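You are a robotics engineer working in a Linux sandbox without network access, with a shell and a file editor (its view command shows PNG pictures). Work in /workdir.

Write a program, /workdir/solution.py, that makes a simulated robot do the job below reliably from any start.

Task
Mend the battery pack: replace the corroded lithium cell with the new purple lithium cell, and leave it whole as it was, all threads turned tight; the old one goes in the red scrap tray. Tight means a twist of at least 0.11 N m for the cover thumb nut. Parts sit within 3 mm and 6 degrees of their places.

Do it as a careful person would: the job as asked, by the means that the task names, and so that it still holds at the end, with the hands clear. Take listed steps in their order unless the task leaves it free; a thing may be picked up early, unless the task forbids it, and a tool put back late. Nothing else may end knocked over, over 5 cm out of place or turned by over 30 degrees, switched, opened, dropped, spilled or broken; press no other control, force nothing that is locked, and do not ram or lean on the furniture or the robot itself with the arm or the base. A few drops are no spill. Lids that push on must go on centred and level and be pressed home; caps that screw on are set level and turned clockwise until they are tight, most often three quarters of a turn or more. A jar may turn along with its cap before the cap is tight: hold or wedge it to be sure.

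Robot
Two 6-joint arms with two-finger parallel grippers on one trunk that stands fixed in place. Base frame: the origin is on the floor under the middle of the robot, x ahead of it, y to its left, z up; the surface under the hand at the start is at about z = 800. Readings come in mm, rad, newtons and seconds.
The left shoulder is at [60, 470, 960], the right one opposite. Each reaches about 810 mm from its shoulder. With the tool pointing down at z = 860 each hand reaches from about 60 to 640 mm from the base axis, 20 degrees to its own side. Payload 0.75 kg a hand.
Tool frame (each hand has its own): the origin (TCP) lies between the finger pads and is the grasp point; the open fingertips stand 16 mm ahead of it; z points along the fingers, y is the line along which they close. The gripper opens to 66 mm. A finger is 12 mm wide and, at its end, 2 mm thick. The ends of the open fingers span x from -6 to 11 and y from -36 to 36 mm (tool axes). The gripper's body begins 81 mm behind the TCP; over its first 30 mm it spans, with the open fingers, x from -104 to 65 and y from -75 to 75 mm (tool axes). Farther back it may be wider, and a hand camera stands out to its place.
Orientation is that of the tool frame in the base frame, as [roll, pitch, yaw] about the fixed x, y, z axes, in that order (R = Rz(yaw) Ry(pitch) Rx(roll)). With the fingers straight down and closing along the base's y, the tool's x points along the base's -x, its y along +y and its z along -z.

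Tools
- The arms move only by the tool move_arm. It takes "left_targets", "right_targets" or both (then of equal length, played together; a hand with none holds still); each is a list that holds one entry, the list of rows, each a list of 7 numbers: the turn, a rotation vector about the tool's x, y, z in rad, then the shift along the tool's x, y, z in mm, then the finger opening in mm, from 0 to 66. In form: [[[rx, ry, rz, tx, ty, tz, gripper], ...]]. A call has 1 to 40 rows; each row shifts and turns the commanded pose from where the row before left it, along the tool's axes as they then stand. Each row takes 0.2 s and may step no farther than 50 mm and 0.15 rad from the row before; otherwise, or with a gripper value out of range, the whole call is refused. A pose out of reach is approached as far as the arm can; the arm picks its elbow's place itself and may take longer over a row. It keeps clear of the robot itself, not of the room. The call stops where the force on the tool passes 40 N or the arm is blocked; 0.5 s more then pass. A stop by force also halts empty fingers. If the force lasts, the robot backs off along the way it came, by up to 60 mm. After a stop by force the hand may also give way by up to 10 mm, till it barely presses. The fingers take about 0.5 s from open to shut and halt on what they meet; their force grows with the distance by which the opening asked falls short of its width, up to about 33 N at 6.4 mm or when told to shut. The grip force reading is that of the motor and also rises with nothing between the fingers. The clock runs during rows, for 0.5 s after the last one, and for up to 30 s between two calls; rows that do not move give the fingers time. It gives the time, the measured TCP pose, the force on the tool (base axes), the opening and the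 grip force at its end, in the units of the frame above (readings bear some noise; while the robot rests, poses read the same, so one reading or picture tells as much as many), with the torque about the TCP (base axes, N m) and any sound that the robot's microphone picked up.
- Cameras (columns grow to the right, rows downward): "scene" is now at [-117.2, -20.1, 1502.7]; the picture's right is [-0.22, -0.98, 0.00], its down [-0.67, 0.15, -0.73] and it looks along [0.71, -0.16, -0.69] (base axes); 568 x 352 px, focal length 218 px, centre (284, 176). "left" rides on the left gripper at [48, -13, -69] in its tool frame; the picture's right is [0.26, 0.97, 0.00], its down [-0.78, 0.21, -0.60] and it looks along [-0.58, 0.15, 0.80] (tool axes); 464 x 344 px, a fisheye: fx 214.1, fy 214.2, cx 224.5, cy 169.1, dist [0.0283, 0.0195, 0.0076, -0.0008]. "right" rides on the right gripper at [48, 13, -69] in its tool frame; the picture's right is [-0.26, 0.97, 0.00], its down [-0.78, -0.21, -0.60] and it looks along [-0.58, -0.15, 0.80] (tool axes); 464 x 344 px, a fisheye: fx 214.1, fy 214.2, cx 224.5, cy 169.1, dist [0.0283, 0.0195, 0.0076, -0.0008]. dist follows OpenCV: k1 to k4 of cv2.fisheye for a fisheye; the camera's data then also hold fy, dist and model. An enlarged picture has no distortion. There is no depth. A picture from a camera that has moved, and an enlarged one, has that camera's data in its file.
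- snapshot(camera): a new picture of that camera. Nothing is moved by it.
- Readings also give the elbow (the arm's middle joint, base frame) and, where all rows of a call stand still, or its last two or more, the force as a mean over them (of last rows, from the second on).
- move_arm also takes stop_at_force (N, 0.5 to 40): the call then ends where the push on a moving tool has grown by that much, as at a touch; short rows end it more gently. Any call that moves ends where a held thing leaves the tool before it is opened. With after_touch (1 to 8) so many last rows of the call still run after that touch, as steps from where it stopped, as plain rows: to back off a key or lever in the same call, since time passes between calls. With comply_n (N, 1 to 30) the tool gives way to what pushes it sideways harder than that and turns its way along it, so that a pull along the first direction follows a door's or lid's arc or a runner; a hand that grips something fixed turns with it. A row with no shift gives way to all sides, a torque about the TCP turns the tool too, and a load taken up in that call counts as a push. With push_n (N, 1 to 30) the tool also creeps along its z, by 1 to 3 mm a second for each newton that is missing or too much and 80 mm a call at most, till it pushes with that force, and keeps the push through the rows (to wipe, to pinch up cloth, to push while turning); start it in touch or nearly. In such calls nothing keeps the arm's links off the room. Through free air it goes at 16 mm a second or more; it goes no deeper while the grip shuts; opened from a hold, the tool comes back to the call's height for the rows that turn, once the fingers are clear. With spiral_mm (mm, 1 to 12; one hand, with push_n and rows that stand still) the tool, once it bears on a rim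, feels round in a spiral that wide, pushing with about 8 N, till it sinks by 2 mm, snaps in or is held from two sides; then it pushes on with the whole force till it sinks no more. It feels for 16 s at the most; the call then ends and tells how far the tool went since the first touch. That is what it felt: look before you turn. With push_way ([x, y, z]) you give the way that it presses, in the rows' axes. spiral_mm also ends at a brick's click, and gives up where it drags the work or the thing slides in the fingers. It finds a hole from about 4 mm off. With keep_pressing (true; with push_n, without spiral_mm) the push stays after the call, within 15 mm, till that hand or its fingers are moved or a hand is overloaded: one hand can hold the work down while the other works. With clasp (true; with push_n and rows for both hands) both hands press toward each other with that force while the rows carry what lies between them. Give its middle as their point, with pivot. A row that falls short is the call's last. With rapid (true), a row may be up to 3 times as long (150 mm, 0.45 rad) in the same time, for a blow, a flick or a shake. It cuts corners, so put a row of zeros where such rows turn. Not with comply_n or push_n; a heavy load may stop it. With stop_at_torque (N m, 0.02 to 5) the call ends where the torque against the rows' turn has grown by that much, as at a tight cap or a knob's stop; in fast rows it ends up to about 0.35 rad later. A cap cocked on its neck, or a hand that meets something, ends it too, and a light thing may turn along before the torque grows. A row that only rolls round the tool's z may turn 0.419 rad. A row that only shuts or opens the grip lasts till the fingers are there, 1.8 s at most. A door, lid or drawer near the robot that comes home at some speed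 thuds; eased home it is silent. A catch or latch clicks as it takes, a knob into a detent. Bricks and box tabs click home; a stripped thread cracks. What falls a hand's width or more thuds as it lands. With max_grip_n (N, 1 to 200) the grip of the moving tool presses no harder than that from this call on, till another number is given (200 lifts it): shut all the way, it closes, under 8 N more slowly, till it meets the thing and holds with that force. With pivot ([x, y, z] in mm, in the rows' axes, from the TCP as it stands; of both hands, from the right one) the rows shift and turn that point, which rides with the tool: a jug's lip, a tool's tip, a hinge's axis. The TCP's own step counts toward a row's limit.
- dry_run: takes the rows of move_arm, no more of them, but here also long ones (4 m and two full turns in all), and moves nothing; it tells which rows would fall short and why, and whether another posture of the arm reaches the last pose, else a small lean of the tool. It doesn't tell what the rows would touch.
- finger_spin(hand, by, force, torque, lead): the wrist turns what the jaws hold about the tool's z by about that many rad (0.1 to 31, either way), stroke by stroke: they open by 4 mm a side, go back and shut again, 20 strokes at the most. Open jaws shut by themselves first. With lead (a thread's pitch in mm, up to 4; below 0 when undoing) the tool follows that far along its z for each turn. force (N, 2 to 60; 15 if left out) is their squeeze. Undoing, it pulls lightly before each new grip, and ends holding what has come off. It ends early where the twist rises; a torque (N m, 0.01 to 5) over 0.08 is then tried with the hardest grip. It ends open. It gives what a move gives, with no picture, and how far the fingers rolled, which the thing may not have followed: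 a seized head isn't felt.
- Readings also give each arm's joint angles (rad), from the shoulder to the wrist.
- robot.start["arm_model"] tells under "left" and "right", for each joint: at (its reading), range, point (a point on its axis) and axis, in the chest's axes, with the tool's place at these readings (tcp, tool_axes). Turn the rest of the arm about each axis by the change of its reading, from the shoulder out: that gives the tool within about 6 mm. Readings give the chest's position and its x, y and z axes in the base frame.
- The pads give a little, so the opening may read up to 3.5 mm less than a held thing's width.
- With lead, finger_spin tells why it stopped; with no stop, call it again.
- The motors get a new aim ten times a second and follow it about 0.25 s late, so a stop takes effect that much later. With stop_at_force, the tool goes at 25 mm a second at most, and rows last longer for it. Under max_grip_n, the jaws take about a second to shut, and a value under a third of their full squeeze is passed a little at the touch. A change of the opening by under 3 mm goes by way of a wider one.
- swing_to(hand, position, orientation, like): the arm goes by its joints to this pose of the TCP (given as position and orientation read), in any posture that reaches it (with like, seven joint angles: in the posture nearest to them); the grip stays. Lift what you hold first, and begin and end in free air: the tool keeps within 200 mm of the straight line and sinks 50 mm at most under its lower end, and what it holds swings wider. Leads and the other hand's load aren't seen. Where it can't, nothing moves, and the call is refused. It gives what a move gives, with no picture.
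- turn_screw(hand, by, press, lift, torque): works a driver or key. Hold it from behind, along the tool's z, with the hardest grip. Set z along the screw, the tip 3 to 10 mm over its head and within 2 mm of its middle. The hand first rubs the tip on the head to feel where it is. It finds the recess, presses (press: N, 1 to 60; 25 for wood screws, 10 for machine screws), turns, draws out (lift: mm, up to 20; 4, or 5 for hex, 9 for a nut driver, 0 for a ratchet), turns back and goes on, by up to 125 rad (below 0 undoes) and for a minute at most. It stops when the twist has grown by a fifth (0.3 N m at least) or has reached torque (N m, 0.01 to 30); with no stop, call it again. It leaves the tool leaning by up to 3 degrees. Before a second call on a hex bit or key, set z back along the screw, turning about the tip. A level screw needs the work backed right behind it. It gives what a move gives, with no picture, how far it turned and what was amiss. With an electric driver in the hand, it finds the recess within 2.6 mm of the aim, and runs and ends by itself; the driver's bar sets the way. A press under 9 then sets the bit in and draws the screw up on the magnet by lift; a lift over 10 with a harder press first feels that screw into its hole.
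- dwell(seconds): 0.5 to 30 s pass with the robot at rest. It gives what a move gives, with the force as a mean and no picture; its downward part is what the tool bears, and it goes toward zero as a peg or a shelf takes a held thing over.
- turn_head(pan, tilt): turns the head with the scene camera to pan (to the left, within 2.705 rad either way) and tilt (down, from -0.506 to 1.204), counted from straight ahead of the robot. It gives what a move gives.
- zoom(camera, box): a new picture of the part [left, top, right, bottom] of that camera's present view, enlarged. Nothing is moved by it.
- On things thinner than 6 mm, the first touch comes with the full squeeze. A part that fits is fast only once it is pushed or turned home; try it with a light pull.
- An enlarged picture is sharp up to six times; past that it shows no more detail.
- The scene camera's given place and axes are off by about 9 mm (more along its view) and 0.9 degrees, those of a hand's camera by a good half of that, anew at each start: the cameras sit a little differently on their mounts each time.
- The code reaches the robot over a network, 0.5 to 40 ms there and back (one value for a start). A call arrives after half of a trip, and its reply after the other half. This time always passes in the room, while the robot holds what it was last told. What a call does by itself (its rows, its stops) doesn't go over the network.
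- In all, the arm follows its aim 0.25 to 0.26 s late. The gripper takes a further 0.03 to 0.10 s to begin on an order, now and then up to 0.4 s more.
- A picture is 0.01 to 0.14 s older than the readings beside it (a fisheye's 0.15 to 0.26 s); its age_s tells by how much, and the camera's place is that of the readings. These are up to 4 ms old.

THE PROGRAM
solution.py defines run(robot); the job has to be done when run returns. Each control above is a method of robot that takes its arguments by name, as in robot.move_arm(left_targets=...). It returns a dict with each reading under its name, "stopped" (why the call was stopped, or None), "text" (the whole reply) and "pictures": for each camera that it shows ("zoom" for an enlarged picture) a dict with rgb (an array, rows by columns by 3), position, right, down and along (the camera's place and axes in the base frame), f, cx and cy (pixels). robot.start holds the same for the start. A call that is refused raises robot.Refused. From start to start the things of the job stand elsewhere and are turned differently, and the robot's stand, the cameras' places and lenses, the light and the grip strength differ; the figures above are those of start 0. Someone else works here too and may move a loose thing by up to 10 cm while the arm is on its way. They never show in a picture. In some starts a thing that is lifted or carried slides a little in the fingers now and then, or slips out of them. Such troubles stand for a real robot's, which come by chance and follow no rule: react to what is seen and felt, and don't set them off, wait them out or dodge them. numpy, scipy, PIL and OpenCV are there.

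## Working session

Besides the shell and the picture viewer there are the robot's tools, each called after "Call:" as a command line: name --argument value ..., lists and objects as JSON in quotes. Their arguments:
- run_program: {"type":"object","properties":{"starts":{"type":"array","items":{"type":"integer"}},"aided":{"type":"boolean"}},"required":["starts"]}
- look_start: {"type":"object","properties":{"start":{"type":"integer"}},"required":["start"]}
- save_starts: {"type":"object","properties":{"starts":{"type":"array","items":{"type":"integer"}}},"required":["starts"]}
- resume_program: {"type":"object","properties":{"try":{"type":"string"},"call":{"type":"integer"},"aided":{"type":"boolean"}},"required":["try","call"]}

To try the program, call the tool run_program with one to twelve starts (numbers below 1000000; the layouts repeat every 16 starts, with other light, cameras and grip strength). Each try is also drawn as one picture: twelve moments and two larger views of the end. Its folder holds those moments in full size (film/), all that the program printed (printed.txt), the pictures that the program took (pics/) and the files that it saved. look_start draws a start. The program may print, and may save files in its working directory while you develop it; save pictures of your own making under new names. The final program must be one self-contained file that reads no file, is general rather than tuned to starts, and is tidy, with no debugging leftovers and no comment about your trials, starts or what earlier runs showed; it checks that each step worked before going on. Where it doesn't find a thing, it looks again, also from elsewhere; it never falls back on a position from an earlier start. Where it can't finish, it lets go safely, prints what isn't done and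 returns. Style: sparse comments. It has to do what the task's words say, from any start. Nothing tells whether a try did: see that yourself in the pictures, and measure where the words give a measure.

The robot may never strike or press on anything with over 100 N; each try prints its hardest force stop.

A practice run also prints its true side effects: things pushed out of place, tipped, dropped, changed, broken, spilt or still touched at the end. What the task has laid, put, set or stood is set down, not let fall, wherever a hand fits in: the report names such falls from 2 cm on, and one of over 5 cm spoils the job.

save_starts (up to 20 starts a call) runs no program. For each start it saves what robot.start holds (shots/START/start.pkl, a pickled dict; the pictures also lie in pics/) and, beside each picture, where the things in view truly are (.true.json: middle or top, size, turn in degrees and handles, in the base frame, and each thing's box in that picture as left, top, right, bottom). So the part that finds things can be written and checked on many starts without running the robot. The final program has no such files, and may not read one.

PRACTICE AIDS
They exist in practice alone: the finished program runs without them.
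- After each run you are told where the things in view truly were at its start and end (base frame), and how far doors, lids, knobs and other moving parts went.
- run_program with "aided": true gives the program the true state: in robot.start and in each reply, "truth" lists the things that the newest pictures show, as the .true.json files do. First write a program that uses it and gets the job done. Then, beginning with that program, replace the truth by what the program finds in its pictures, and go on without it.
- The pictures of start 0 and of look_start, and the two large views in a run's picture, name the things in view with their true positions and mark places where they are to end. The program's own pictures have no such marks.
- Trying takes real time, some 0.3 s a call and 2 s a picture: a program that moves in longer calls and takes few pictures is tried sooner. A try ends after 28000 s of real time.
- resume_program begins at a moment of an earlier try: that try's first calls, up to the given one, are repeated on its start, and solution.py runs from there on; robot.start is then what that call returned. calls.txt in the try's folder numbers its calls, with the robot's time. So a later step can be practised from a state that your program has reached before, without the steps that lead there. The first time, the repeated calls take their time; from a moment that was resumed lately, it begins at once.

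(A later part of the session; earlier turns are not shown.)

```bash
cd /workdir && cat src/g_job.py
```

```text
# ---------------------------------------------------------------- the job

NUDGES = [np.zeros(3)] * 2 + [heading(a) for a in np.array([3, 9, 1, 7, 5, 11]) * np.pi / 6]
THREAD = 5.0
LEAD = 0.75 / (2 * np.pi)
TIGHT = 0.14


def collar_shows(views, pose):
    """Whether a standing nut shows the rim of its collar, as it does upside down, in place of its smooth dome."""
    rings = pose([drum(0, radius, 11) for radius in np.arange(3.8, 6.9, 0.15)])
    levels = [sample(view.smooth[..., 1], view.pixels(rings)) for view in views]
    return min(np.median(np.abs(a[4:] - 2 * a[2:-2] + a[:-4]).max(0) / a.mean(0)) for a in levels) > 0.15


class Job(Workshop):
    def __init__(self, robot):
        self.tray, self.new = Thing('the scrap tray', TRAY), Thing('the new cell', CELL)
        self.old = Thing('the corroded cell', OLD_CELL, Pose(UP * CELL_FOOT))
        self.cover = Thing('the cover', COVER, Pose(UP * COVER_FOOT))
        self.board = Thing('the contact board', BOARD, Pose(UP * BOARD_FOOT))
        self.nuts = [Thing(f'thumb nut {k + 1}', NUT, Pose([x, 0, COVER_TOP])) for k, x in enumerate((STUD, -STUD))]
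        super().__init__(robot, [Thing('the pack', PACK), self.tray, self.new, self.cover, self.board, self.old,
                                 *self.nuts])
        self.arm = self.home = None
        self.undone = {nut: 0.0 for nut in self.nuts}
        self.running, self.made_way = [], []

    def steps(self):
        return [('finding the things', self.set_up),
                *[(f'taking off {nut.name}', partial(self.unscrew, nut)) for nut in self.nuts],
                ('taking off the cover', partial(self.take_off, self.cover)),
                ('taking off the contact board', partial(self.take_off, self.board)),
                ('putting the corroded cell in the scrap tray', self.scrap),
                ('putting in the new cell', partial(self.build_up, self.new)),
                ('putting back the contact board', partial(self.build_up, self.board)),
                ('putting back the cover', partial(self.build_up, self.cover)),
                *[(f'tightening {nut.name}', partial(self.screw, nut)) for nut in self.nuts],
                *[(f'trying {nut.name} again', partial(self.screw, nut)) for nut in self.nuts],
                ('putting the pack back in its place', self.tidy)]

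    def relocate(self, thing, pose):
        if thing is self.pack and self.home:
            studs = [[STUD, 0, 0], [-STUD, 0, 0]]
            if np.linalg.norm(pose(studs) - thing.pose(studs), axis=1).min() > 25:
                turn = UP * wrap(pose.yaw - thing.pose.yaw)
                self.home = self.home.moved(at(pose.p - thing.pose.p, 0), turn)
                log('PACK MOVED BY SOMEONE')  #dev
        thing.pose = pose

    def mark(self, thing, fitted):
        if thing.kind is NUT and fitted and not thing.fitted:
            self.undone[thing] = THREAD / LEAD
        thing.fitted = fitted
        closed = PACK if any(nut.fitted and self.undone[nut] < 8 for nut in self.nuts) else COVERED
        self.pack.kind = closed if self.cover.fitted else BOARDED if self.board.fitted else BARE

    def set_up(self):
        self.survey()
        for thing in (self.pack, self.tray, self.new):
            thing.pose = thing.pose or next(self.scout(thing, None), None)
            if thing.pose is None:
                raise Failed(f'{thing.name} was not found')
        self.home = self.home or self.pack.pose
        room = self.bench.room(self.loose(), None)
        self.arm = max(self.arms, key=lambda arm: ((room > 40) & (arm.stretch(self.bench.GRID) < 0)).sum())
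        if self.bring_near(-15):
            self.arm.calibrated = False
        self.prepare(self.arm)

    def bring_near(self, limit):
        """Carries the pack into the reach of the working arm; tells whether that was needed."""
        far = self.arm.stretch(self.pack.pose([nut.seat.p for nut in self.nuts])).max() > limit
        if far:
            self.move(self.pack, lambda arm: self.spots(self.pack, [self.arm, arm], self.pack.pose.p))
        return far

    def find_pack(self):
        """Looks over the bench and measures the pack, which has to be within reach; gives the views of it."""
        self.survey()
        if self.bring_near(10):
            self.survey()
        views = self.sight(self.arm, self.pack)
        return self.find_pack() if self.bring_near(10) else views

    def aside(self, thing):
        """Where a part that comes off the pack is to wait."""
        _, source, grip, goal = self.plan(self.arm, thing, self.spots(thing, [self.arm], self.pack.pose.p), False)
        if goal is None:
            raise Failed(f'there is no room for {thing.name}')
        return source, grip, goal

    # the nuts

    def close_view(self, nut):
        view = self.arm.look(self.pack.pose(drum(nut.seat.p[0], 30, COVER_TOP, 100)))
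        if self.arm.load:
            view.hidden |= view.shadow([view.tool(self.arm.load.grip(NUT.body * [1.3, 1.3, 1]))], 3)
        return view

    def watch_pack(self, nut):
        """Measures the pack again from close over a nut; gives the view."""
        pack, view = self.pack, self.close_view(nut)
        pose, share = refit(view, PACK.held, pack.pose, [2, 2, 0.05, 5e-4, 5e-4, 0.15], nut.seat.p)
        log('   watch share %.2f' % share, pose.p - pack.pose.p, '%.1f' % np.degrees(pose.yaw - pack.pose.yaw))  #dev
        sketch(view, 'watch', [pose(SHELL)])  #dev
        if share < 0.72:
            raise Failed('the pack is not where it was')
        pack.pose = pose
        return view

    def watch_nut(self, view, nut):
        """Measures where the foot of the held nut is, which may have slid; gives how far it has tipped."""
        view.hidden[:] = 0
        fits = [fit([view], NUT.perched, view.tool * Pose(nut.grip.p * [1, 0, 1] + UP * slid, nut.grip.R),
                    [3, 0.15, 3, 0.001, 0.15, 0.001], (5, 2, 1, 1), UP * 11) for slid in (0, 3)]
        held, share = max(fits, key=lambda f: f[1])
        log('in hand %.2f' % share, (view.tool.inv() * held).p, nut.grip.p, 'tilt %.1f' % np.degrees(view.tool.R[:, 0] * [1, 1, 0] @ held.R[:, 2]), 'bore', sample(view.smooth[..., 0], view.pixels(held(drum(0, 1, 11)))).mean().round())  #dev
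        sketch(view, 'nut', [held(p.corners) for p in NUT.perched])  #dev
        if share < 0.55:
            raise Failed(f'{nut.name} sits askew in the fingers')
        nut.grip = Pose(view.tool.inv()(held.p), nut.grip.R)
        return held.tilt

    def on_stud(self, nut):
        """Whether the held nut has come down on its thread, as the camera sees both."""
        view = self.close_view(nut)
        pack = fit([view], PACK.held, self.pack.pose, [3, 3, 4, 5e-4, 5e-4, 0.1], about=nut.seat.p)[0]
        self.watch_nut(view, nut)
        foot, seat = view.tool(nut.grip.p), pack(nut.seat.p)
        log('nut height %.1f' % (foot[2] - seat[2]), pack.inv()(foot) - nut.seat.p)  #dev
        return foot[2] - seat[2] < THREAD + 1 and gap(foot, seat) < 4

    def round_nut(self, nut, height, roll):
        """Brings the open fingers round a nut that stands this high on its stud, and closes them."""
        arm = self.arm

        def goal():
            return arm.joints(arm.upright(self.place_of(nut)(UP * (max(height + NUT.tips, 6.0) + TIP))), roll)

        arm.asked = 28.0
        if gap(arm.pose.p, self.place_of(nut).p) > 6 or arm.pose.p[2] > BENCH + 125:
            self.travel(arm, np.r_[goal()[:5], arm.q[5]])
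        else:
            arm.jaws(28)
        arm.roll_to(roll)
        self.watch_pack(nut)
        miss = arm.chain.forward(goal())[0].p - arm.pose.p
        if np.hypot(*miss[:2]) > 0.8 or not -1.3 < miss[2] < 0.7:
            miss = arm.settle(goal())
            log('   centre', miss)  #dev
        arm.press(0)
        closed = arm.jaws(0, NUT.width)
        if arm.opening < NUT.width / 2:
            nut.pose, nut.fallen = self.place_of(nut), True
            self.mark(nut, False)
        if not closed or abs(miss[2]) > 3.5:
            raise Failed(f'the fingers did not close on {nut.name}')

    def unscrew(self, nut):
        arm = self.arm
        if not nut.fitted:
            return
        self.find_pack()
        goal = self.aside(nut)[2]
        for _ in range(12):
            self.round_nut(nut, min(THREAD, self.undone[nut] * LEAD), -arm.ROLL * arm.side)
            arm.press(9)
            arm.roll_to(arm.ROLL * arm.side)
            log('   undo', arm.pose.p, arm.opening, arm.torque[2], arm.force)  #dev
            arm.press(0)
            self.undone[nut] += 2 * arm.ROLL
            if self.undone[nut] * LEAD > THREAD + 0.4 and self.lift_nut(nut):
                return self.put(arm, goal)
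        raise Failed(f'{nut.name} does not come off')

    def lift_nut(self, nut):
        """Lifts the nut, and tells whether it came away from the pack."""
        arm = self.arm
        nut.grip, arm.load = Pose(UP * (TIP + NUT.tips), fingers_down(0)), nut
        self.mark(nut, False)
        arm.lift(14, 3)
        view, before = self.close_view(nut), self.pack.pose
        fits = [fit([view], PACK.held, before.moved(UP * z), [3, 3, 5, 0.03, 0.1, 0.03]) for z in (0, 10)]
        risen = max(fits, key=lambda f: f[1])[0](nut.seat.p)[2] - before(nut.seat.p)[2]
        log('lift nut: pack risen %.1f' % risen, np.array([f[1] for f in fits]))  #dev
        if risen < 6:
            return True
        arm.lift(-14, 3)
        nut.grip = arm.load = None
        self.mark(nut, True)
        return False

    def screw(self, nut):
        arm = self.arm
        if not nut.fitted:
            self.fetch(nut)
            self.sleeve(nut)
        else:
            self.find_pack()
        press = 11
        for _ in range(16):
            if arm.opening > NUT.width + 3:
                self.round_nut(nut, np.clip(self.undone[nut] * LEAD, 0, THREAD), arm.ROLL * arm.side)
            tight = self.run_down(nut) if self.undone[nut] > 14 else self.turn_home(nut, press)
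            if arm.pose.p[2] < self.lowest_grip(nut):
                press = max(press - 1.5, 8)
            arm.press(0)
            arm.jaws(28)
            if tight:
                self.undone[nut] = 0.0
                self.mark(nut, True)
                self.watch_pack(nut)
                return self.withdraw(arm, self.pack.top)
        raise Failed(f'{nut.name} does not turn tight')

    def lowest_grip(self, nut):
        """Below this height of the hand, its fingertips would rub on the cover."""
        return self.place_of(nut).p[2] + TIP + 1.2

    def turn_nut(self, nut, by):
        """Turns the nut clockwise, as far as the wrist allows; tells whether it could."""
        arm, before = self.arm, self.arm.read[5]
        left = before * arm.side + arm.ROLL
        if left > 0.1:
            arm.roll(min(left, by))
            self.undone[nut] -= abs(arm.read[5] - before)
        return left > 0.1

    def run_down(self, nut):
        """One stroke on the free thread, whose torque is noted."""
        self.arm.press(7)
        for _ in range(2):
            if self.turn_nut(nut, self.arm.ROLL):
                self.running.append(self.arm.twist())
        log('   run z %.1f op %.1f undone %.1f' % (self.arm.pose.p[2] - self.place_of(nut).p[2] - TIP, self.arm.opening, self.undone[nut]), np.array(self.running[-2:]))  #dev

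    def turn_home(self, nut, press):
        """One stroke in short steps; tells whether the nut is tight.

        The hand bears down on the nut, and harder if the torque stalls, so that the pack does not turn along."""
        arm, twists = self.arm, [0.0]
        free = max(0.03, np.median(self.running or [0.06]))
        wary = 6 if self.undone[nut] == 0 else 0
        out = []  #dev
        arm.press(press)
        while press < 24 and self.turn_nut(nut, 0.1 if wary > 0 else 0.35 if self.undone[nut] < 8 else 1.2):
            twist = arm.torque[2] - free
            twists.append(arm.twist() - free if wary > 0 or twist > 0.06 else twist)
            wary = 2 if twists[-1] > 0.06 else wary - 1
            out.append('%.1f:%.2f' % (self.undone[nut], twists[-1]))  #dev
            if arm.pose.p[2] < self.lowest_grip(nut):
                log('   do z %.1f op %.1f F %.0f free %.3f' % (arm.pose.p[2] - self.lowest_grip(nut) + 1.2, arm.opening, arm.force[2], free), 'slid p%d' % press, *out[-12:])  #dev
                break
            if np.mean(twists[-2:]) > TIGHT or twists[-1] > TIGHT + 0.05:
                log('   do z %.1f op %.1f F %.0f free %.3f' % (arm.pose.p[2] - self.lowest_grip(nut) + 1.2, arm.opening, arm.force[2], free), 'tight p%d' % press, *out[-12:])  #dev
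                return True
            if min(twists[-3:]) > 0.06:
                press += 2
                arm.press(press)
        else: log('   do z %.1f op %.1f F %.0f free %.3f' % (arm.pose.p[2] - self.lowest_grip(nut) + 1.2, arm.opening, arm.force[2], free), 'None p%d' % press, *out[-12:])  #dev
        return False

    def sleeve(self, nut):
        """Sets the held nut over the tip of its stud."""
        arm, outward = self.arm, np.sign(nut.seat.p[0])
        facing = Pose(R=yawed(np.pi * (outward > 0)))
        tip = at(nut.seat.p, STUD_TOP)
        pose = self.pack.pose * Pose(tip) * facing * nut.grip.inv()
        needed = wrap(pose.yaw - arm.chain.forward(arm.joints(pose, 0.0))[0].yaw) * arm.side
        facing = self.pack.pose.R @ facing.R @ yawed((np.clip(needed, -2.7, 2.7) - needed) * arm.side)

        def tool(point):
            return Pose(point, facing) * nut.grip.inv()

        def beside(height):
            return tool(self.pack.pose(at(tip - [16 * outward, 0, 0], height)))

        self.travel(arm, arm.joints(beside(STUD_TOP)))
        for nudge in NUDGES[:1] + NUDGES[:6]:
            arm.settle(beside(STUD_TOP + 3), 2.0, 2)
            view = self.watch_pack(nut)
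            if self.watch_nut(view, nut) > 0.07:
                arm.sink(arm.joints(beside(COVER_TOP - 8)))  # pressing it on the cover levels it
                continue
            expected = self.pack.pose * Pose(tip)
            stud, share = fit([view], [STUD_PART], expected, [1, 1, 0.1, 1e-4, 1e-4, 1e-4], (2, 1.2, 0.8))
            log('stud %.2f' % share, (expected.inv() * stud).p, 'nudge', nudge, view.tool.R.T @ nudge)  #dev
            sketch(view, 'sleeve', [stud(STUD_PART.corners)])  #dev
            entry = tool((stud if share > 0.4 else expected).p + nudge - 0.4 * arm.outward(expected.p))
            if self.peck(entry, 0.3, 2.3):
                if self.on_stud(nut):
                    nut.grip = arm.load = None
                    return self.mark(nut, True)
                arm.lift(16, 4)
        raise Failed(f'{nut.name} does not go on its stud')

    # cover, board and cells

    def peck(self, entry, tolerance, enough):
        """Lowers the load from just above the pose where it has to enter; tells whether it went in."""
        arm = self.arm
        above = entry.moved(UP * 2)
        miss = arm.settle(above, tolerance, 5)
        if miss[2] > -2:
            arm.sink(arm.joints(entry.moved(-UP * 7)))
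        depth = entry.p[2] - arm.pose.p[2]
        log('   peck miss', miss, 'depth %.1f' % depth, 'drift', (arm.pose.p - entry.p)[:2])  #dev
        if depth < enough:
            arm.swing(arm.order(arm.joints(entry.moved(UP * 8))))
        return depth >= enough

    def lift_out(self, thing, source, grip):
        arm = self.arm
        self.grasp(arm, thing, source, grip)
        self.mark(thing, False)
        clear = COVER_FOOT if thing is self.old else STUD_TOP
        arm.lift(clear + 8 - thing.seat.p[2], 5)

    def take_off(self, thing):
        if thing.fitted:
            self.find_pack()
            source, grip, goal = self.aside(thing)
            self.lift_out(thing, source, grip)
            self.put(self.arm, goal)

    def find_corroded(self, views):
        """The place in the pack of the one cell whose top is not purple."""
        shares = []
        for x in (PITCH, 0.0, -PITCH):
            ring = self.pack.pose(drum(x, 7.2, CELL_FOOT + 64))
            seen = [(sample(purple(v), v.pixels(ring), 0), sample(v.hidden, v.pixels(ring), 0) == 0) for v in views]
            shares.append((sum((a & b).sum() for a, b in seen) / max(1, sum(b.sum() for _, b in seen)), x))
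        log('purple', shares)  #dev
        (least, x), (second, _), _ = sorted(shares)
        if least > 0.35 or second < 0.5:
            raise Failed('the corroded cell cannot be told from the others')
        return Pose([x, 0, CELL_FOOT])

    def tray_places(self):
        floor = spins(Pose(at(self.tray.pose.p, BENCH + 4)))
        if self.place_of(self.old).lying:
            floor = [pose * OLD_CELL.toppled for pose in spins(Pose(floor[0].p, self.tray.pose.R), 2)]
        return [(pose, 0.0) for pose in floor]

    def scrapped(self):
        old = self.old
        return not old.fitted and (np.abs(self.tray.pose.inv()(old.middle)) < [42, 35, 45]).all()

    def scrap(self):
        old = self.old
        if old.fitted:
            old.seat = self.new.seat = self.find_corroded(self.find_pack())
            cost, source, grip, goal = self.plan(self.arm, old, self.tray_places(), False)
            if cost > 100:
                nearest = min(self.arms, key=lambda arm: arm.stretch(self.tray.pose.p))
                spots = self.spots(old, [self.arm, nearest], self.tray.pose.p)
                cost, source, grip, goal = self.plan(self.arm, old, spots, False)
            if goal is None:
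                raise Failed(f'there is no room for {old.name}')
            self.lift_out(old, source, grip)
            self.put(self.arm, goal)
        self.survey()
        arm = self.nearest(self.tray.pose.p) if self.scrapped() else self.move(old, lambda _: self.tray_places())
        self.prepare(arm)
        self.sight(arm, self.tray)
        self.sight(arm, old)
        if not self.scrapped():
            raise Failed(f'{old.name} is not in the tray')

    def fetch(self, thing):
        """Takes a part from the bench into the working hand, having measured the pack."""
        arm = self.arm
        if arm.stretch(thing.pose.p) > 0:
            self.survey()
            self.move(thing, lambda carrier: self.spots(thing, [arm, carrier], thing.pose.p))
        self.find_pack()
        self.sight(arm, thing)
        if not self.stands(thing):
            thing.fallen = True
            raise Failed(f'{thing.name} has fallen over')
        seats = spins(self.pack.pose * thing.seat, 16 if thing.kind is NUT else 2 if thing.kind.round else 1)
        cost, source, grip, goal = self.plan(arm, thing, [(seat, 0.0) for seat in seats], False)
        if cost > 200:
            self.move(thing, lambda carrier: self.spots(thing, [arm, carrier], thing.pose.p))
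            raise Failed(f'{thing.name} was not where the hand could take it')
        self.grasp(arm, thing, source, grip)
        arm.lift(12, 4)
        return self.pack.pose.inv() * goal

    def check_pack(self):
        """Measures the pack again from beside it, past the load."""
        arm, pack = self.arm, self.pack
        view = arm.look(pack.pose(pack.kind.body), 25)
        view.hidden |= view.shadow([view.tool(arm.load.grip(arm.load.kind.body))], 3)
        pose, share = refit(view, pack.kind.parts, pack.pose, [3, 3, 0.05, 5e-4, 5e-4, 0.05])
        log('check pack %.2f' % share, pose.p - pack.pose.p, '%.1f' % np.degrees(pose.yaw - pack.pose.yaw))  #dev
        sketch(view, 'check', [pose(p.corners) for p in pack.kind.parts])  #dev
        if share < 0.55:
            raise Failed('the pack is not where it was')
        pack.pose = pose

    def build_up(self, last):
        """Fits the parts that are off, in their order, up to this one."""
        for thing, travel in ((self.new, COVER_FOOT - CELL_FOOT), (self.board, STUD_TOP - BOARD_FOOT),
                              (self.cover, STUD_TOP + 3 - COVER_TOP)):
            if not thing.fitted:
                self.put_on(thing, travel)
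            if thing is last:
                return

    def put_on(self, thing, travel):
        """Fits a part that has to be lined up this far above its seat."""
        arm, pack = self.arm, self.pack
        seat = self.fetch(thing)

        def tool(shift):
            return pack.pose * seat.moved(shift) * thing.grip.inv()

        aside = (seat * thing.grip.inv()).R[:, 1] * arm.side * (thing.kind.size[1] + 18)
        for nudge in NUDGES:
            high = aside + UP * (STUD_TOP + 14 - seat.p[2])
            self.travel(arm, arm.joints(tool(high if arm.reach(tool(high)) is not None else high - 2.7 * aside)), True)
            self.regard(arm)
            self.check_pack()
            self.travel(arm, arm.joints(tool([0, 0, 0])))
            arm.glide(tool(UP * (travel + 10)), 5)
            if self.peck(tool(nudge * 1.3 + UP * travel), 0.4, 3.5):
                break
        else:
            raise Failed(f'{thing.name} does not go into its place')
        sunk = (arm.pose * thing.grip).p[2] - (pack.pose * seat).p[2]
        arm.lift(-sunk - 9, 3)
        proud = (arm.pose * thing.grip).p[2] - (pack.pose * seat).p[2]
        log('seated', thing.name, 'proud %.1f' % proud)  #dev
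        if proud > 3:
            raise Failed(f'{thing.name} does not go home')
        self.release(arm)
        self.mark(thing, True)
        self.withdraw(arm, BENCH + STUD_TOP)

    def tidy(self):
        self.survey()
        if not self.scrapped():
            self.scrap()
        arm = self.nearest(self.pack.pose.p)
        self.prepare(arm)
        self.sight(arm, self.pack)
        if gap(self.pack.pose.p, self.home.p) > 25 or abs(wrap(self.pack.pose.yaw - self.home.yaw)) > 0.3:
            self.sight(self.move(self.pack, lambda arm: [(level(self.home), 0.0)]), self.pack)
            if gap(self.pack.pose.p, self.home.p) > 35:
                raise Failed('the pack is not back in its place')
        self.survey()

    # trouble

    def stands(self, thing):
        return not (thing.pose.lying or self.support(thing, thing.pose))

    def true_pose_of_cover(self, arm):
        """The cover has the same outline on each of its long faces; its holes tell which it lies on."""
        pose, middle = self.cover.pose, Pose(UP * COVER.size[2] / 2)
        ways = [pose * middle * Pose(R=rot([k * np.pi / 2, 0, 0])) * middle.inv() for k in range(4)]
        views = [view for aside in (50, -50)
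                 for view in self.both_sides(arm, pose(middle([0, aside, 0])), pose.yaw, pose(COVER.body))]
        holes = [Pose([x, 0, COVER.size[2] - 1]) for x in (STUD, -STUD)]
        seen = [max(min(blot(view, layer, way * hole, 2.5) for hole in holes)
                    for view in views for layer in ('orange', '-dark')) for way in ways]
        for view in views: sketch(view, 'holes', [way(p.corners) for p in COVER.held[1:] for way in ways])  #dev
        log('holes', np.array(seen))  #dev
        if max(seen) < 0.15:
            raise Failed('which way up the cover lies cannot be told')
        return ways[int(np.argmax(seen))]

    def upend_cover(self, arm):
        """Stands the cover on its end, unless it is mouth down; from there one move turns it so."""
        cover = self.cover
        turn = cover.pose.inv() * self.true_pose_of_cover(arm)
        if turn.tilt < 1:
            return False

        def goals(carrier):
            ends = [(pose * end, cost) for pose, cost in self.spots(cover, [carrier], cover.pose.p)
                    for end in (COVER.toppled, COVER.toppled * Pose(R=yawed(np.pi)))]
            grips = [self.grip(COVER, lean, flip) for lean in (0.85, -0.85) for flip in (0, np.pi)]
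            return [(pose, cost) for pose, cost in ends
                    if any(tool.tilt > 2 and carrier.reach(tool) is not None
                           for tool in (pose * turn * grip for grip in grips))]

        cover.kind = UPSET_COVER
        try:
            self.move(cover, goals)
        finally:
            cover.kind = COVER
        cover.pose = cover.pose * turn
        return True

    def beside_pack(self, thing):
        """Whether a low thing lies too close to the pack for the fingers."""
        corners = self.pack.pose.inv()(thing.pose(thing.kind.body))[:, :2]
        return thing.top < BENCH + 22 and (np.abs(corners) < PACK.size[:2] / 2 + 30).all(1).any()

    def find_fallen(self, thing):
        """Measures a fallen thing; gives the arm that saw it and the views. The pack makes way for it once."""
        self.survey()
        arm = self.nearest(thing.pose.p)
        self.prepare(arm)
        may_shift = thing is not self.pack and thing not in self.made_way
        try:
            views = self.sight(arm, thing)
            if not (may_shift and self.beside_pack(thing)):
                return arm, views
        except Failed:
            if not may_shift:
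                raise
        self.made_way.append(thing)
        away = self.pack.pose.p + [0, 160 * self.arm.side, 0]
        self.move(self.pack, lambda carrier: self.spots(self.pack, [self.arm, carrier], away))
        return self.find_fallen(thing)

    def pick_up(self, thing):
        """Finds a thing that has fallen and, unless it has come to rest where it belongs, stands it on the bench."""
        arm, views = self.find_fallen(thing)
        if thing.seat:
            pose = self.pack.pose.inv() * thing.pose
            log('recover', thing.name, 'in pack', P(pose))  #dev
            proud = (pose(thing.kind.body) - thing.seat(thing.kind.body))[:, 2].max()
            if gap(pose.p, thing.seat.p) < 3.5 and proud < (10 if thing.kind is NUT else 3):
                self.mark(thing, True)
        if thing is self.cover and not thing.fitted and self.board.fitted:
            self.board.pose, self.board.fallen = self.place_of(self.board), True  # the cover may have tipped it
            self.mark(self.board, False)
        for _ in range(5):
            if thing.fitted or thing is self.old and not self.support(thing, thing.pose):
                break
            thing.inverted = thing.kind is NUT and self.stands(thing) and collar_shows(views, thing.pose)
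            if thing.inverted or not self.stands(thing):
                way = Pose()
                if thing.inverted:  # it is tipped on to its side first
                    thing.pose, way = level(thing.pose), Pose(UP * 8.7, rot([0, 1.3, 0]))
                arm = self.move(thing, lambda carrier: [(pose * way, cost) for pose, cost
                                                        in self.spots(thing, [self.arm, carrier], thing.pose.p)])
                views = self.sight(arm, thing)
            elif thing is not self.cover or not self.upend_cover(arm):
                break
        else:
            raise Failed(f'{thing.name} could not be stood up')
        thing.fallen = False

    def stand_down(self, arm):
        """Stands the load on the bench. If it is caught on something, it is lowered till that bears it."""
        thing = arm.load
        held = arm.pose * thing.grip
        goals = [(cost + 10 * np.linalg.norm(rotvec(pose.R @ held.R.T)), pose)
                 for pose, cost in self.spots(thing, [arm], held.p) if arm.reach(pose * thing.grip.inv()) is not None]
        try:
            self.put(arm, min(goals, key=lambda goal: goal[0], default=(0, level(thing.pose or held)))[1])
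        except Failed:
            if not (arm.stopped and arm.load):
                raise
            for _ in range(30):
                height = arm.pose.p[2]
                arm.lift(-8, 4)
                if arm.stopped or arm.pose.p[2] > height - 3:
                    break
            self.release(arm)
            thing.pose, thing.fallen = level(thing.pose), True

    def let_go(self):
        """Stands down what a hand still holds, and lifts the hands clear."""
        for arm in self.arms:
            thing = arm.load
            if thing and arm.opening > thing.kind.width - 5:
                self.stand_down(arm)
            elif thing:
                thing.pose, thing.fallen = level(arm.pose * thing.grip), True
                arm.load = thing.grip = None
            if arm.pose.p[2] < BENCH + 130:
                arm.press(0)
                arm.jaws(min(66.0, max(arm.opening + 12, 30.0)))
                arm.lift(BENCH + 130 - arm.pose.p[2], 10)

    def attempt(self, name, action):
        """Runs an action; tells whether it worked."""
        try:
            action()
        except Exception as trouble:
            print(f'{name}: {trouble}')
            log('TROUBLE', name, trouble, '' if isinstance(trouble, Failed) else traceback.format_exc())  #dev
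            return False
        return True

    def recover(self):
        self.let_go()
        for thing in self.things:
            if thing.fallen:
                self.pick_up(thing)

    def do(self, first=0):
        steps = self.steps()
        for k, (name, action) in list(enumerate(steps))[first:]:
            checkpoint(self, k)  #dev
            log('==', name)  #dev
            if not any((not tries or self.attempt(name, self.recover)) and self.attempt(name, action)
                       for tries in range(6)):
                if any(self.attempt('letting go', self.let_go) for _ in range(3)):
                    self.attempt('parking', self.survey)
                print('not done:', ', '.join(name for name, _ in steps[k:]))
                return
        print('done')


def run(robot):
    Job(robot).do()
```

```bash
cd /workdir && awk '/== putting back the cover/,/== tightening thumb nut 1/' runs/061_start108/printed.txt | cut -c1-220 | head -120; cat /tmp/v.py
```

```text
import glob,cv2,numpy as np,json,sys
rows=[]
for s in (96,97,98,99,100,102,103,104,105,110,111,117):
    fs=[f for f in sorted(glob.glob('runs/060_start%d/pics/*.png'%s),key=lambda f:int(f.split('/')[-1].split('_')[0])) if 'scene' not in f and json.load(open(f[:-4]+'.json'))['position'][2]<1200]
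    st=[]
    for f in fs:
        h=cv2.cvtColor(cv2.imread(f),cv2.COLOR_BGR2HSV).astype(float); H,S,V=h[...,0]*2,h[...,1]/255,h[...,2]
        st.append([((H>255)&(H<300)&(S>.25)&(V>50)).mean(),((H>205)&(H<240)&(S>.4)&(V>50)).mean(),((H>20)&(H<41)&(S>.5)&(V>60)).mean()])
    st=np.array(st)
    a=max(i for i in range(len(fs)) if st[i,0]>.012 and st[i,1]<.01 and st[i,2]<.02)
    b=max(i for i in range(len(fs)) if st[i,1]>.04 and st[i,2]<.05)
    t=[]
    for i in (a,b,len(fs)-1):
        im=cv2.imread(fs[i]); k=min(220/im.shape[1],190/im.shape[0]); im=cv2.resize(im,None,fx=k,fy=k,interpolation=cv2.INTER_AREA)
        c=np.zeros((190,220,3),np.uint8); c[:im.shape[0],:im.shape[1]]=im[:190,:220]
        cv2.putText(c,'%d %s'%(s,fs[i].split('/')[-1][:-4]),(2,12),0,.42,(0,255,255),1); t.append(c)
    rows.append(np.hstack(t))
cv2.imwrite('/tmp/m.png',np.hstack([np.vstack(rows[:6]),np.vstack(rows[6:])]))
```

```bash
cd /workdir && ls src && grep -n "def plan" -A60 src/f_*.py | head -150; grep -n "def move" -A60 src/f_*.py | head -90
```

```text
a_core.py
b_vision.py
c_shapes.py
d_arm.py
e_bench.py
f_shop.py
g_job.py
294:    def plan(self, arm, thing, goals, lean=True):
295-        """The cheapest way for this arm to take a thing to one of the goals: cost, its pose, the grip, the goal."""
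296-        kind, place = thing.kind, self.place_of(thing)
297-        perched = not thing.fitted and self.support(thing, place)
298-        ignored = thing, perched, None if lean else self.pack
299-        maps = [(self.bench.heights(self.loose(*ignored), margin), self.bench.heights(self.loose(), margin), weight)
300-                for margin, weight in ((4, 10.0), (16, 1.0), (28, 0.2))]
301-        fingers, body = hand_points(kind.width + 20)
302-
303-        def effort(tool, source):
304-            q = arm.reach(tool)
305-            if q is None or arm.reach(Pose(at(tool.p, max(tool.p[2] + 30, BENCH + 125)), tool.R)) is None:
306-                return np.inf
307-            cost = 2 * abs(q[5]) + 20 * max(0.0, abs(q[5]) - 2.5) + 10 * abs(q[3]) + 20 * (np.pi - tool.tilt)
308-            for others, everything, weight in maps:
309-                for points, grid in ((tool(fingers), others), (tool(body) - UP * 6, everything if source else others)):
310-                    cost += weight * max(0.0, (self.bench.read(grid, points) - points[:, 2]).max())
311-            return cost
312-
313-        if not kind.round:
314-            sources = [place]
315-        elif perched and not place.lying:
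316-            stud = min(self.pack.pose([[STUD, 0, 0], [-STUD, 0, 0]]), key=lambda p: gap(p, place.p)) - place.p
317-            sources = spins(Pose(place.p, yawed(np.arctan2(stud[1], stud[0]))), 2)
318-        else:
319-            sources = spins(place, 2 if place.lying or thing.fitted and kind is not NUT else 16)
320-        leans = [1.57, 1.05, 0.85] if place.lying else [0, 0.3, 0.55, 0.8, 1.05] if lean and not perched else [0]
321-        best = np.inf, None, None, None
322-        for angle in sorted({sign * angle for angle in leans for sign in (-1, 1)}, key=abs):
323-            for flip in [0] if kind.round else [0, np.pi]:
324-                grip = self.grip(kind, angle, flip)
325-                taking, source = min(((effort(pose * grip, True), pose) for pose in sources), key=lambda e: e[0])
326-                if taking + 20 * abs(angle) * (not place.lying) >= best[0]:
327-                    continue
328-                giving, goal = min(((effort(pose * grip, False) + cost, pose) for pose, cost in goals),
329-                                   key=lambda e: e[0], default=(np.inf, None))
330-                if taking + giving < best[0]:
331-                    best = taking + giving, source, grip, goal
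332-        return best
333-
334-    # moving
335-
336-    def travel(self, arm, q, keep_height=False):
337-        """Goes over all that is in the way to above the pose of these joint angles, with a load as low as may be."""
338-        points = np.vstack(hand_points(max(arm.opening, arm.asked)))
339-        if arm.load:
340-            points = np.vstack([points, arm.load.grip(arm.load.kind.points)])
341-        grid = self.bench.heights(self.loose(), 14)
342-        if arm.load:
343-            grid = grid + (grid > BENCH) * arm.load.kind.size[2] / 4
344-        lost = any(thing.fallen for thing in self.things if thing is not arm.load)
345-        grid = np.maximum(grid, BENCH + (12 * lost if arm.load else 90))
346-        line = arm.line(q, 16 if arm.load else 30)
347-        needed = [pose.p[2] + (self.bench.read(grid, pose(points)) - pose(points)[:, 2]).max() + 14 for pose, _ in line]
348-        if keep_height:
349-            needed = np.maximum(needed, [pose.p[2] for pose, _ in line])
350-        heights = maximum_filter1d(needed, 3)
351-        for k in range(1, len(line)):
352-            heights[k] = max(heights[k], heights[k - 1] - 20)
353-        for k in range(len(line) - 1, 0, -1):
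354-            heights[k - 1] = max(heights[k - 1], heights[k] - 20)
436:    def move(self, thing, goals):
437-        """Takes a loose thing to one of the places that goals(arm) gives, with the arm that does it best."""
438-        costs = [self.plan(arm, thing, goals(arm))[0] + arm.handicap for arm in self.arms]
439-        log('move', thing.name, np.array(costs))  #dev
440-        if min(costs) > 400:
441-            raise Failed(f'neither hand can move {thing.name}')
442-        arm = self.arms[int(np.argmin(costs))]
443-        self.prepare(arm)
444-        self.sight(arm, thing)
445-        cost, source, grip, goal = self.plan(arm, thing, goals(arm))
446-        if cost > 400:
447-            raise Failed(f'{thing.name} is not where the hand can take it')
448-        self.grasp(arm, thing, source, grip)
449-        arm.lift(12, 4)
450-        self.put(arm, goal)
451-        return arm
```

```bash
cd /workdir && ls runs/061_start108; wc -l runs/061_start108/printed.txt; grep -n "==\|TROUBLE\|^.\{0,10\}move\|cover" runs/061_start108/printed.txt | cut -c1-200 | head -120
```

```text
calls.txt
film
film.png
fits.pkl
k0009_001_survey.jpg
k0040_002_survey.jpg
k0041_003_survey.jpg
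k0049_004_sight.jpg
k0049_005_sight.jpg
k0053_006_watch.jpg
k0066_007_watch.jpg
k0075_008_watch.jpg
k0086_009_watch.jpg
k0097_010_watch.jpg
k0108_011_watch.jpg
k0119_012_watch.jpg
k0130_013_watch.jpg
k0144_014_regard.jpg
k0154_015_survey.jpg
k0161_016_sight.jpg
k0161_017_sight.jpg
k0165_018_watch.jpg
k0176_019_watch.jpg
k0187_020_watch.jpg
k0198_021_watch.jpg
k0209_022_watch.jpg
k0224_023_watch.jpg
k0233_024_watch.jpg
k0244_025_watch.jpg
k0261_026_regard.jpg
k0272_027_survey.jpg
k0279_028_sight.jpg
k0279_029_sight.jpg
k0283_030_confirm.jpg
k0293_031_regard.jpg
k0302_032_survey.jpg
k0309_033_sight.jpg
k0309_034_sight.jpg
k0313_035_confirm.jpg
k0324_036_regard.jpg
k0335_037_survey.jpg
k0342_038_sight.jpg
k0342_039_sight.jpg
k0346_040_confirm.jpg
k0359_041_survey.jpg
k0366_042_sight.jpg
k0366_043_sight.jpg
k0369_044_survey.jpg
k0376_045_sight.jpg
k0376_046_sight.jpg
k0380_047_confirm.jpg
k0390_048_regard.jpg
k0401_049_survey.jpg
k0408_050_sight.jpg
k0408_051_sight.jpg
k0412_052_confirm.jpg
k0425_053_regard.jpg
k0441_054_sight.jpg
k0441_055_sight.jpg
k0449_056_sight.jpg
k0449_057_sight.jpg
k0452_058_survey.jpg
k0459_059_sight.jpg
k0459_060_sight.jpg
k0466_061_sight.jpg
k0466_062_sight.jpg
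k0470_063_confirm.jpg
k0482_064_regard.jpg
k0484_065_check.jpg
k0498_066_survey.jpg
k0506_067_sight.jpg
k0506_068_sight.jpg
k0513_069_sight.jpg
k0513_070_sight.jpg
k0517_071_confirm.jpg
k0527_072_regard.jpg
k0529_073_check.jpg
k0541_074_survey.jpg
k0548_075_sight.jpg
k0548_076_sight.jpg
k0555_077_sight.jpg
k0555_078_sight.jpg
k0562_079_sight.jpg
k0562_080_sight.jpg
k0566_081_confirm.jpg
k0577_082_regard.jpg
k0591_083_survey.jpg
k0598_084_sight.jpg
k0598_085_sight.jpg
k0605_086_sight.jpg
k0605_087_sight.jpg
k0609_088_confirm.jpg
k0615_089_survey.jpg
k0622_090_sight.jpg
k0622_091_sight.jpg
k0629_092_sight.jpg
k0629_093_sight.jpg
k0644_094_sight.jpg
k0644_095_sight.jpg
k0647_096_survey.jpg
k0654_097_sight.jpg
k0654_098_sight.jpg
k0661_099_sight.jpg
k0661_100_sight.jpg
k0668_101_sight.jpg
k0668_102_sight.jpg
k0672_103_confirm.jpg
k0684_104_regard.jpg
k0696_105_survey.jpg
k0703_106_sight.jpg
k0703_107_sight.jpg
k0710_108_sight.jpg
k0710_109_sight.jpg
k0717_110_sight.jpg
k0717_111_sight.jpg
k0721_112_confirm.jpg
k0731_113_regard.jpg
k0744_114_survey.jpg
k0751_115_sight.jpg
k0751_116_sight.jpg
k0758_117_sight.jpg
k0758_118_sight.jpg
k0762_119_confirm.jpg
k0774_120_regard.jpg
k0776_121_check.jpg
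k0793_122_survey.jpg
k0800_123_sight.jpg
k0800_124_sight.jpg
k0807_125_sight.jpg
k0807_126_sight.jpg
k0811_127_confirm.jpg
k0825_128_watch.jpg
k0825_129_nut.jpg
k0825_130_sleeve.jpg
k0831_131_nut.jpg
k0841_132_watch.jpg
k0864_133_watch.jpg
k0881_134_watch.jpg
k0902_135_watch.jpg
k0919_136_watch.jpg
k0936_137_watch.jpg
k0956_138_watch.jpg
k0986_139_watch.jpg
k0990_140_survey.jpg
k0997_141_sight.jpg
k0997_142_sight.jpg
k1004_143_sight.jpg
k1004_144_sight.jpg
k1009_145_confirm.jpg
k1025_146_watch.jpg
k1025_147_nut.jpg
k1025_148_sleeve.jpg
k1038_149_nut.jpg
k1051_150_watch.jpg
k1070_151_watch.jpg
k1089_152_watch.jpg
k1106_153_watch.jpg
k1123_154_watch.jpg
k1144_155_watch.jpg
k1181_156_watch.jpg
k1193_157_watch.jpg
k1197_158_survey.jpg
k1204_159_sight.jpg
k1204_160_sight.jpg
k1208_161_watch.jpg
k1235_162_watch.jpg
k1239_163_survey.jpg
k1246_164_sight.jpg
k1246_165_sight.jpg
k1250_166_watch.jpg
k1274_167_watch.jpg
k1278_168_survey.jpg
k1285_169_sight.jpg
k1285_170_sight.jpg
k1292_171_sight.jpg
k1292_172_sight.jpg
k1297_173_confirm.jpg
k1307_174_regard.jpg
k1322_175_sight.jpg
k1322_176_sight.jpg
k1325_177_survey.jpg
log.txt
pics
printed.txt
solution.py
state0.pkl
state1.pkl
state10.pkl
state11.pkl
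state12.pkl
state13.pkl
state2.pkl
state3.pkl
state4.pkl
state5.pkl
state6.pkl
state7.pkl
state8.pkl
state9.pkl
7 runs/061_start108/printed.txt
2:putting back the cover: the cover was not where the hand could take it
3:putting back the cover: the cover is not where it was
4:putting back the cover: neither hand can move the cover
5:putting back the cover: the cover was not where the hand could take it
6:putting back the cover: the cover was not where the hand could take it
```

```bash
cd /workdir && grep -n "def spots" -A40 src/f_*.py | head -70
```

```text
259:    def spots(self, thing, arms, near):
260-        """Clear places for a thing, with their costs. It is within the upright reach of the first arm there."""
261-        bench, kind = self.bench, thing.kind
262-        room = bench.room(self.loose(thing), thing)
263-        if thing is not self.pack:
264-            room = np.minimum(room, cv2.distanceTransform(~bench.footprint(self.pack) * np.uint8(1),
265-                                                          cv2.DIST_L2, 5) * bench.STEP - 30)
266-        yaws = [0.0] if kind.round else np.arange(6) * np.pi / 6
267-        goals = []
268-        for yaw in [thing.pose.yaw] if thing is self.pack else yaws:
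269-            along = [bench.GRID + heading(yaw)[:2] * (kind.size[0] - kind.size[1]) * k for k in (-0.6, 0, 0.6)]
270-            space = np.min([bench.read(room, points) for points in along], axis=0) - kind.size[1] / 2
271-            stretch = np.max([arms[0].stretch(points) for points in along], axis=0) + 45 * (thing is self.pack)
272-            cost = (np.maximum(55 - space, 0) ** 2 / 20 + np.linalg.norm(bench.GRID - near[:2], axis=-1) / 10
273-                    + np.maximum(arms[-1].stretch(bench.GRID), 0) / 4)
274-            cost[(space < 14) | (stretch > 0) | (arms[0].stretch(bench.GRID) < -300)] = np.inf
275-            for _ in range(3 if kind.round or thing is self.pack else 1):
276-                best = np.unravel_index(cost.argmin(), cost.shape)
277-                if cost[best] < np.inf:
278-                    place = Pose(at(bench.GRID[best], BENCH), yawed(yaw))
279-                    turns = 16 if kind.round else 1 if thing is self.pack else 2
280-                    goals += [(pose, cost[best]) for pose in spins(place, turns)]
281-                    cost[np.linalg.norm(bench.GRID - bench.GRID[best], axis=-1) < 45] = np.inf
282-        if thing.pose and thing.pose.lying and not thing.fitted:
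283-            rocked = [Pose(UP * 5, rot([0, angle, 0])) for angle in (0.6, -0.6)] if kind is NUT else [Pose()]
284-            return ([(pose * way, cost) for pose, cost in goals for way in rocked]
285-                    + [(pose * kind.toppled, cost + 200 + 60 * pose.R[:, 0] @ arms[0].outward(pose.p))
286-                       for pose, cost in goals])
287-        return goals
288-
289-    def grip(self, kind, lean, flip):
290-        """The hand's pose in the frame of the thing that it holds."""
291-        pad = np.array([0.0 if kind is NUT else 2.5, 0, TIP - 6])
292-        return Pose(UP * (kind.tips + 6), fingers_down(flip) @ rot([0, lean, 0])) * Pose(-pad)
293-
294-    def plan(self, arm, thing, goals, lean=True):
295-        """The cheapest way for this arm to take a thing to one of the goals: cost, its pose, the grip, the goal."""
296-        kind, place = thing.kind, self.place_of(thing)
297-        perched = not thing.fitted and self.support(thing, place)
298-        ignored = thing, perched, None if lean else self.pack
299-        maps = [(self.bench.heights(self.loose(*ignored), margin), self.bench.heights(self.loose(), margin), weight)
```

```bash
cd /workdir && awk '/== putting back the cover/,/== tightening thumb nut 1/' runs/061_start108/log.txt | cut -c1-200 | grep -v "settle\|sink" | head -130
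```

```text
 628.7 #538 == putting back the cover
 633.1 #541    shows the pack 0.76 [0. 0. 0.]
 633.1 #541    shows the scrap tray 0.73 [3. 0. 0.]
 633.1 #541    shows the cover 0.65 [-3.  0.  0.]
 633.1 #541    shows the corroded cell 0.84 [6. 0. 0.]
 633.1 #541    shows thumb nut 1 0.83 [-3.  0.  0.]
 633.1 #541    shows thumb nut 2 0.92 [0. 0. 0.]
 633.1 #541 survey the pack [323.2 165.  799.9] yaw 84.2 the scrap tray [319.2 -94.1 800.5] yaw 24.0 the cover [340.7 400.3 800. ] yaw -179.8 the corroded cell [324.7 -99.3 803.1] yaw -64.1 thumb nut 
 640.8 #548    shows the pack 0.87 [0. 0. 0.]
 640.8 #548    shows the pack 0.61 [0. 0. 0.]
 640.8 #548 sight left the pack [323.  164.4 800.5] yaw 84.3 share [0.88 0.88 0.88] moved [-0.14 -0.58  0.59]
 648.8 #555    shows the cover 0.8 [ 0. -3.  0.]
 648.8 #555    shows the cover 0.77 [0. 0. 0.]
 648.8 #555 sight left the cover [341.5 399.9 801.3] yaw -179.8 share [0.99 0.99 0.99] moved [ 0.78 -0.33  1.26]
 648.8 #555 move the cover [255.38    inf]
 654.9 #562    shows the cover 0.75 [0. 0. 0.]
 654.9 #562    shows the cover 0.78 [0. 0. 0.]
 654.9 #562 sight left the cover [341.4 400.  800.6] yaw -179.8 share [0.99 0.99 0.99] moved [-0.06  0.01 -0.62]
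 660.6 #566 confirm the cover 1.00 [-0.34  0.3   0.44]
 665.3 #571 grasp the cover miss [ 0.25 -0.02 -0.06] q [0.22 0.28 2.12 0.07 1.04 0.17] lean 0.30
 672.6 #577 regard the cover share 1.00 [ 0.87 -0.14  0.7 ] [-0.33 -0.12 -0.13] grip [-0.99  0.14 21.61]
 677.7 #582 put the cover [440. 556. 800.] yaw -90.0 z -6 F 2 19 height 1.9
 681.1 #585 TROUBLE putting back the cover the cover was not where the hand could take it 
 688.5 #591    shows the pack 0.75 [0. 0. 0.]
 688.5 #591    shows the scrap tray 0.72 [3. 0. 0.]
 688.5 #591    shows the cover 0.61 [-9.  3.  0.]
 688.5 #591    shows the corroded cell 0.82 [6. 0. 0.]
 688.5 #591    shows thumb nut 1 0.82 [-3.  0.  0.]
 688.5 #591    shows thumb nut 2 0.92 [0. 0. 0.]
 688.5 #591 survey the pack [323.  164.4 800.5] yaw 84.3 the scrap tray [319.2 -94.1 800.5] yaw 24.0 the cover [442.4 558.  800. ] yaw -89.3 the corroded cell [324.7 -99.3 803.1] yaw -64.1 thumb nut 1
 696.1 #598    shows the pack 0.86 [0. 0. 0.]
 696.1 #598    shows the pack 0.64 [0. 0. 0.]
 696.1 #598 sight left the pack [323.3 164.3 800.8] yaw 84.4 share [0.88 0.88 0.88] moved [ 0.3  -0.07  0.26]
 706.0 #605    shows the cover 0.8 [3. 0. 0.]
 706.0 #605    shows the cover 0.75 [0. 0. 0.]
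 706.0 #605 sight left the cover [443.1 557.9 801.9] yaw -89.3 share [0.84 0.84 0.84] moved [ 0.77 -0.16  1.86]
 711.3 #609 confirm the cover 0.01 [-6.52 -0.09  0.29]
 711.3 #609 TROUBLE putting back the cover the cover is not where it was 
 718.9 #615    shows the pack 0.73 [0. 0. 0.]
 718.9 #615    shows the scrap tray 0.73 [3. 0. 0.]
 718.9 #615    shows the cover 0.0 [0. 0. 0.]
 718.9 #615    shows the corroded cell 0.83 [6. 0. 0.]
 718.9 #615    shows thumb nut 1 0.83 [-3.  0.  0.]
 718.9 #615    shows thumb nut 2 0.92 [0. 0. 0.]
 718.9 #615 survey the pack [323.3 164.3 800.8] yaw 84.4 the scrap tray [319.2 -94.1 800.5] yaw 24.0 the cover [443.1 557.9 801.9] yaw -89.3 the corroded cell [324.7 -99.3 803.1] yaw -64.1 thumb nut 1
 726.7 #622    shows the pack 0.79 [3. 0. 0.]
 726.7 #622    shows the pack 0.6 [0. 0. 0.]
 726.7 #622 sight left the pack [323.4 164.5 801.1] yaw 84.3 share [0.86 0.86 0.86] moved [0.1  0.21 0.35]
 736.4 #629    shows the cover 0.41 [-21.03  24.03   0.  ]
 736.4 #629    shows the cover 0.31 [-21.03  -2.97   0.  ]
 736.4 #629 sight left the cover [411.5 600.3 802.1] yaw -89.1 share [0.01 0.41 0.33 0.55 0.51 0.38 0.33] moved [-31.62  42.47   0.27]
 744.5 #637    seek the cover 0.79 0.61 [408.9 616.2 792.5] yaw -89.1
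 744.5 #637    seek the cover 0.94 1.00 [411.7 609.  800.2] yaw -89.3
 751.9 #644    shows the cover 0.76 [0. 0. 0.]
 751.9 #644    shows the cover 0.75 [0. 0. 0.]
 751.9 #644 sight left the cover [411.9 609.2 801.9] yaw -89.1 share [0.85 0.85 0.85] moved [0.19 0.19 1.66]
 751.9 #644 move the cover [429.13    inf]
 751.9 #644 TROUBLE putting back the cover neither hand can move the cover 
 759.5 #647    shows the pack 0.72 [0. 0. 0.]
 759.5 #647    shows the scrap tray 0.73 [3. 0. 0.]
 759.5 #647    shows the cover 0.0 [0. 0. 0.]
 759.5 #647    shows the corroded cell 0.81 [6. 0. 0.]
 759.5 #647    shows thumb nut 1 0.83 [-3.  0.  0.]
 759.5 #647    shows thumb nut 2 0.9 [0. 0. 0.]
 759.5 #647 survey the pack [323.4 164.5 801.1] yaw 84.3 the scrap tray [319.2 -94.1 800.5] yaw 24.0 the cover [411.9 609.2 801.9] yaw -89.1 the corroded cell [324.7 -99.3 803.1] yaw -64.1 thumb nut 1
 767.2 #654    shows the pack 0.87 [0. 0. 0.]
 767.2 #654    shows the pack 0.61 [0. 0. 0.]
 767.2 #654 sight left the pack [323.1 164.2 800.3] yaw 84.3 tilt 0.6 share [0.87 0.87 0.87] moved [-0.35 -0.3  -0.85]
 777.2 #661    shows the cover 0.77 [3. 0. 0.]
 777.2 #661    shows the cover 0.75 [0. 0. 0.]
 777.2 #661 sight left the cover [411.9 609.1 802.1] yaw -89.2 share [0.85 0.85 0.85] moved [ 0.02 -0.1   0.22]
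 777.2 #661 move the cover [227.22    inf]
 783.2 #668    shows the cover 0.75 [0. 0. 0.]
 783.2 #668    shows the cover 0.76 [0. 0. 0.]
 783.2 #668 sight left the cover [411.7 609.2 802.1] yaw -89.1 share [0.85 0.85 0.85] moved [-0.21  0.15  0.01]
 788.7 #672 confirm the cover 1.00 [-0.45 -0.19  0.24]
 793.5 #677 grasp the cover miss [ 0.28 -0.18  0.26] q [-0.38  0.31  2.02 -0.01  0.81  1.2 ] lean 0.00
 802.2 #684 regard the cover share 1.00 [0.33 0.01 0.3 ] [ 0.04  0.17 -0.01] grip [ 2.87 -0.01 22.33]
 804.8 #687 put the cover [344. 444. 800.] yaw 180.0 z -1 F 2 19 height 1.6
 808.2 #690 TROUBLE putting back the cover the cover was not where the hand could take it 
 814.0 #696    shows the pack 0.76 [0. 0. 0.]
 814.0 #696    shows the scrap tray 0.72 [3. 0. 0.]
 814.0 #696    shows the cover 0.68 [-3.  0.  0.]
 814.0 #696    shows the corroded cell 0.84 [6. 0. 0.]
 814.0 #696    shows thumb nut 1 0.83 [-3.  0.  0.]
 814.0 #696    shows thumb nut 2 0.91 [0. 0. 0.]
 814.0 #696 survey the pack [323.1 164.2 800.3] yaw 84.3 tilt 0.6 the scrap tray [319.2 -94.1 800.5] yaw 24.0 the cover [343.4 444.4 800. ] yaw -179.8 the corroded cell [324.7 -99.3 803.1] yaw -64.1 t
 821.7 #703    shows the pack 0.8 [0. 0. 0.]
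 821.7 #703    shows the pack 0.64 [0. 0. 0.]
 821.7 #703 sight left the pack [323.  164.2 800.4] yaw 84.3 share [0.88 0.88 0.88] moved [-0.09 -0.02  0.16]
 830.2 #710    shows the cover 0.83 [ 3. -3.  0.]
 830.2 #710    shows the cover 0.76 [0. 0. 0.]
 830.2 #710 sight left the cover [344.6 444.2 801.3] yaw -179.5 share [0.99 0.99 0.99] moved [ 1.21 -0.17  1.34]
 830.2 #710 move the cover [284.54    inf]
 836.5 #717    shows the cover 0.75 [0. 0. 0.]
 836.5 #717    shows the cover 0.79 [0. 0. 0.]
 836.5 #717 sight left the cover [344.5 444.3 801.1] yaw -179.6 share [1. 1. 1.] moved [-0.13  0.04 -0.24]
 842.1 #721 confirm the cover 1.00 [-0.71 -0.2   0.45]
 845.3 #724 grasp the cover miss [0.67 0.28 0.62] q [ 0.11  0.09  2.37 -0.    0.68  0.12] lean 0.00
 853.7 #731 regard the cover share 0.99 [ 0.18 -0.11  0.52] [-0.31  0.27  0.29] grip [ 1.59  0.11 21.87]
 858.7 #735 put the cover [428. 284. 800.] yaw 120.0 z -3.5 F 2 22 height 4.9
 861.9 #738 TROUBLE putting back the cover the cover was not where the hand could take it 
 868.1 #744    shows the pack 0.76 [0. 0. 0.]
 868.1 #744    shows the scrap tray 0.73 [3. 0. 0.]
 868.1 #744    shows the cover 0.79 [-3.  0.  0.]
 868.1 #744    shows the corroded cell 0.84 [6. 0. 0.]
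 868.1 #744    shows thumb nut 1 0.82 [-3.  0.  0.]
 868.1 #744    shows thumb nut 2 0.92 [0. 0. 0.]
 868.1 #744 survey the pack [323.  164.2 800.4] yaw 84.3 the scrap tray [319.2 -94.1 800.5] yaw 24.0 the cover [430.7 282.5 800. ] yaw 120.1 the corroded cell [324.7 -99.3 803.1] yaw -64.1 thumb nut 1
 875.7 #751    shows the pack 0.86 [0. 0. 0.]
 875.7 #751    shows the pack 0.63 [0. 0. 0.]
 875.7 #751 sight left the pack [323.2 164.5 800.7] yaw 84.3 share [0.88 0.88 0.88] moved [0.16 0.33 0.25]
 882.7 #758    shows the cover 0.76 [0. 0. 0.]
 882.7 #758    shows the cover 0.75 [0. 0. 0.]
 882.7 #758 sight left the cover [430.9 282.  800.6] yaw 120.0 share [1. 1. 1.] moved [ 0.24 -0.44  0.55]
 888.1 #762 confirm the cover 1.00 [-0.5   0.09  0.4 ]
 892.8 #767 grasp the cover miss [ 0.23  0.33 -0.24] q [ 0.5   0.42  1.83 -0.    0.9  -0.55] lean 0.00
 900.6 #774 regard the cover share 1.00 [ 1.26 -0.    0.54] [-0.39 -0.17  0.02] grip [ 2.93  0.   22.41]
 901.3 #776 check pack 0.98 [ 0.09 -0.14 -0.02] 0.0
 912.5 #786    peck miss [ 0.35  0.1  -0.22] depth 6.8 drift [-0.1   0.08]
 914.0 #787 seated the cover proud 1.5
 917.4 #790 CHECKPOINT 9 call 790 cpu 31 []
 917.4 #790 == tightening thumb nut 1
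```

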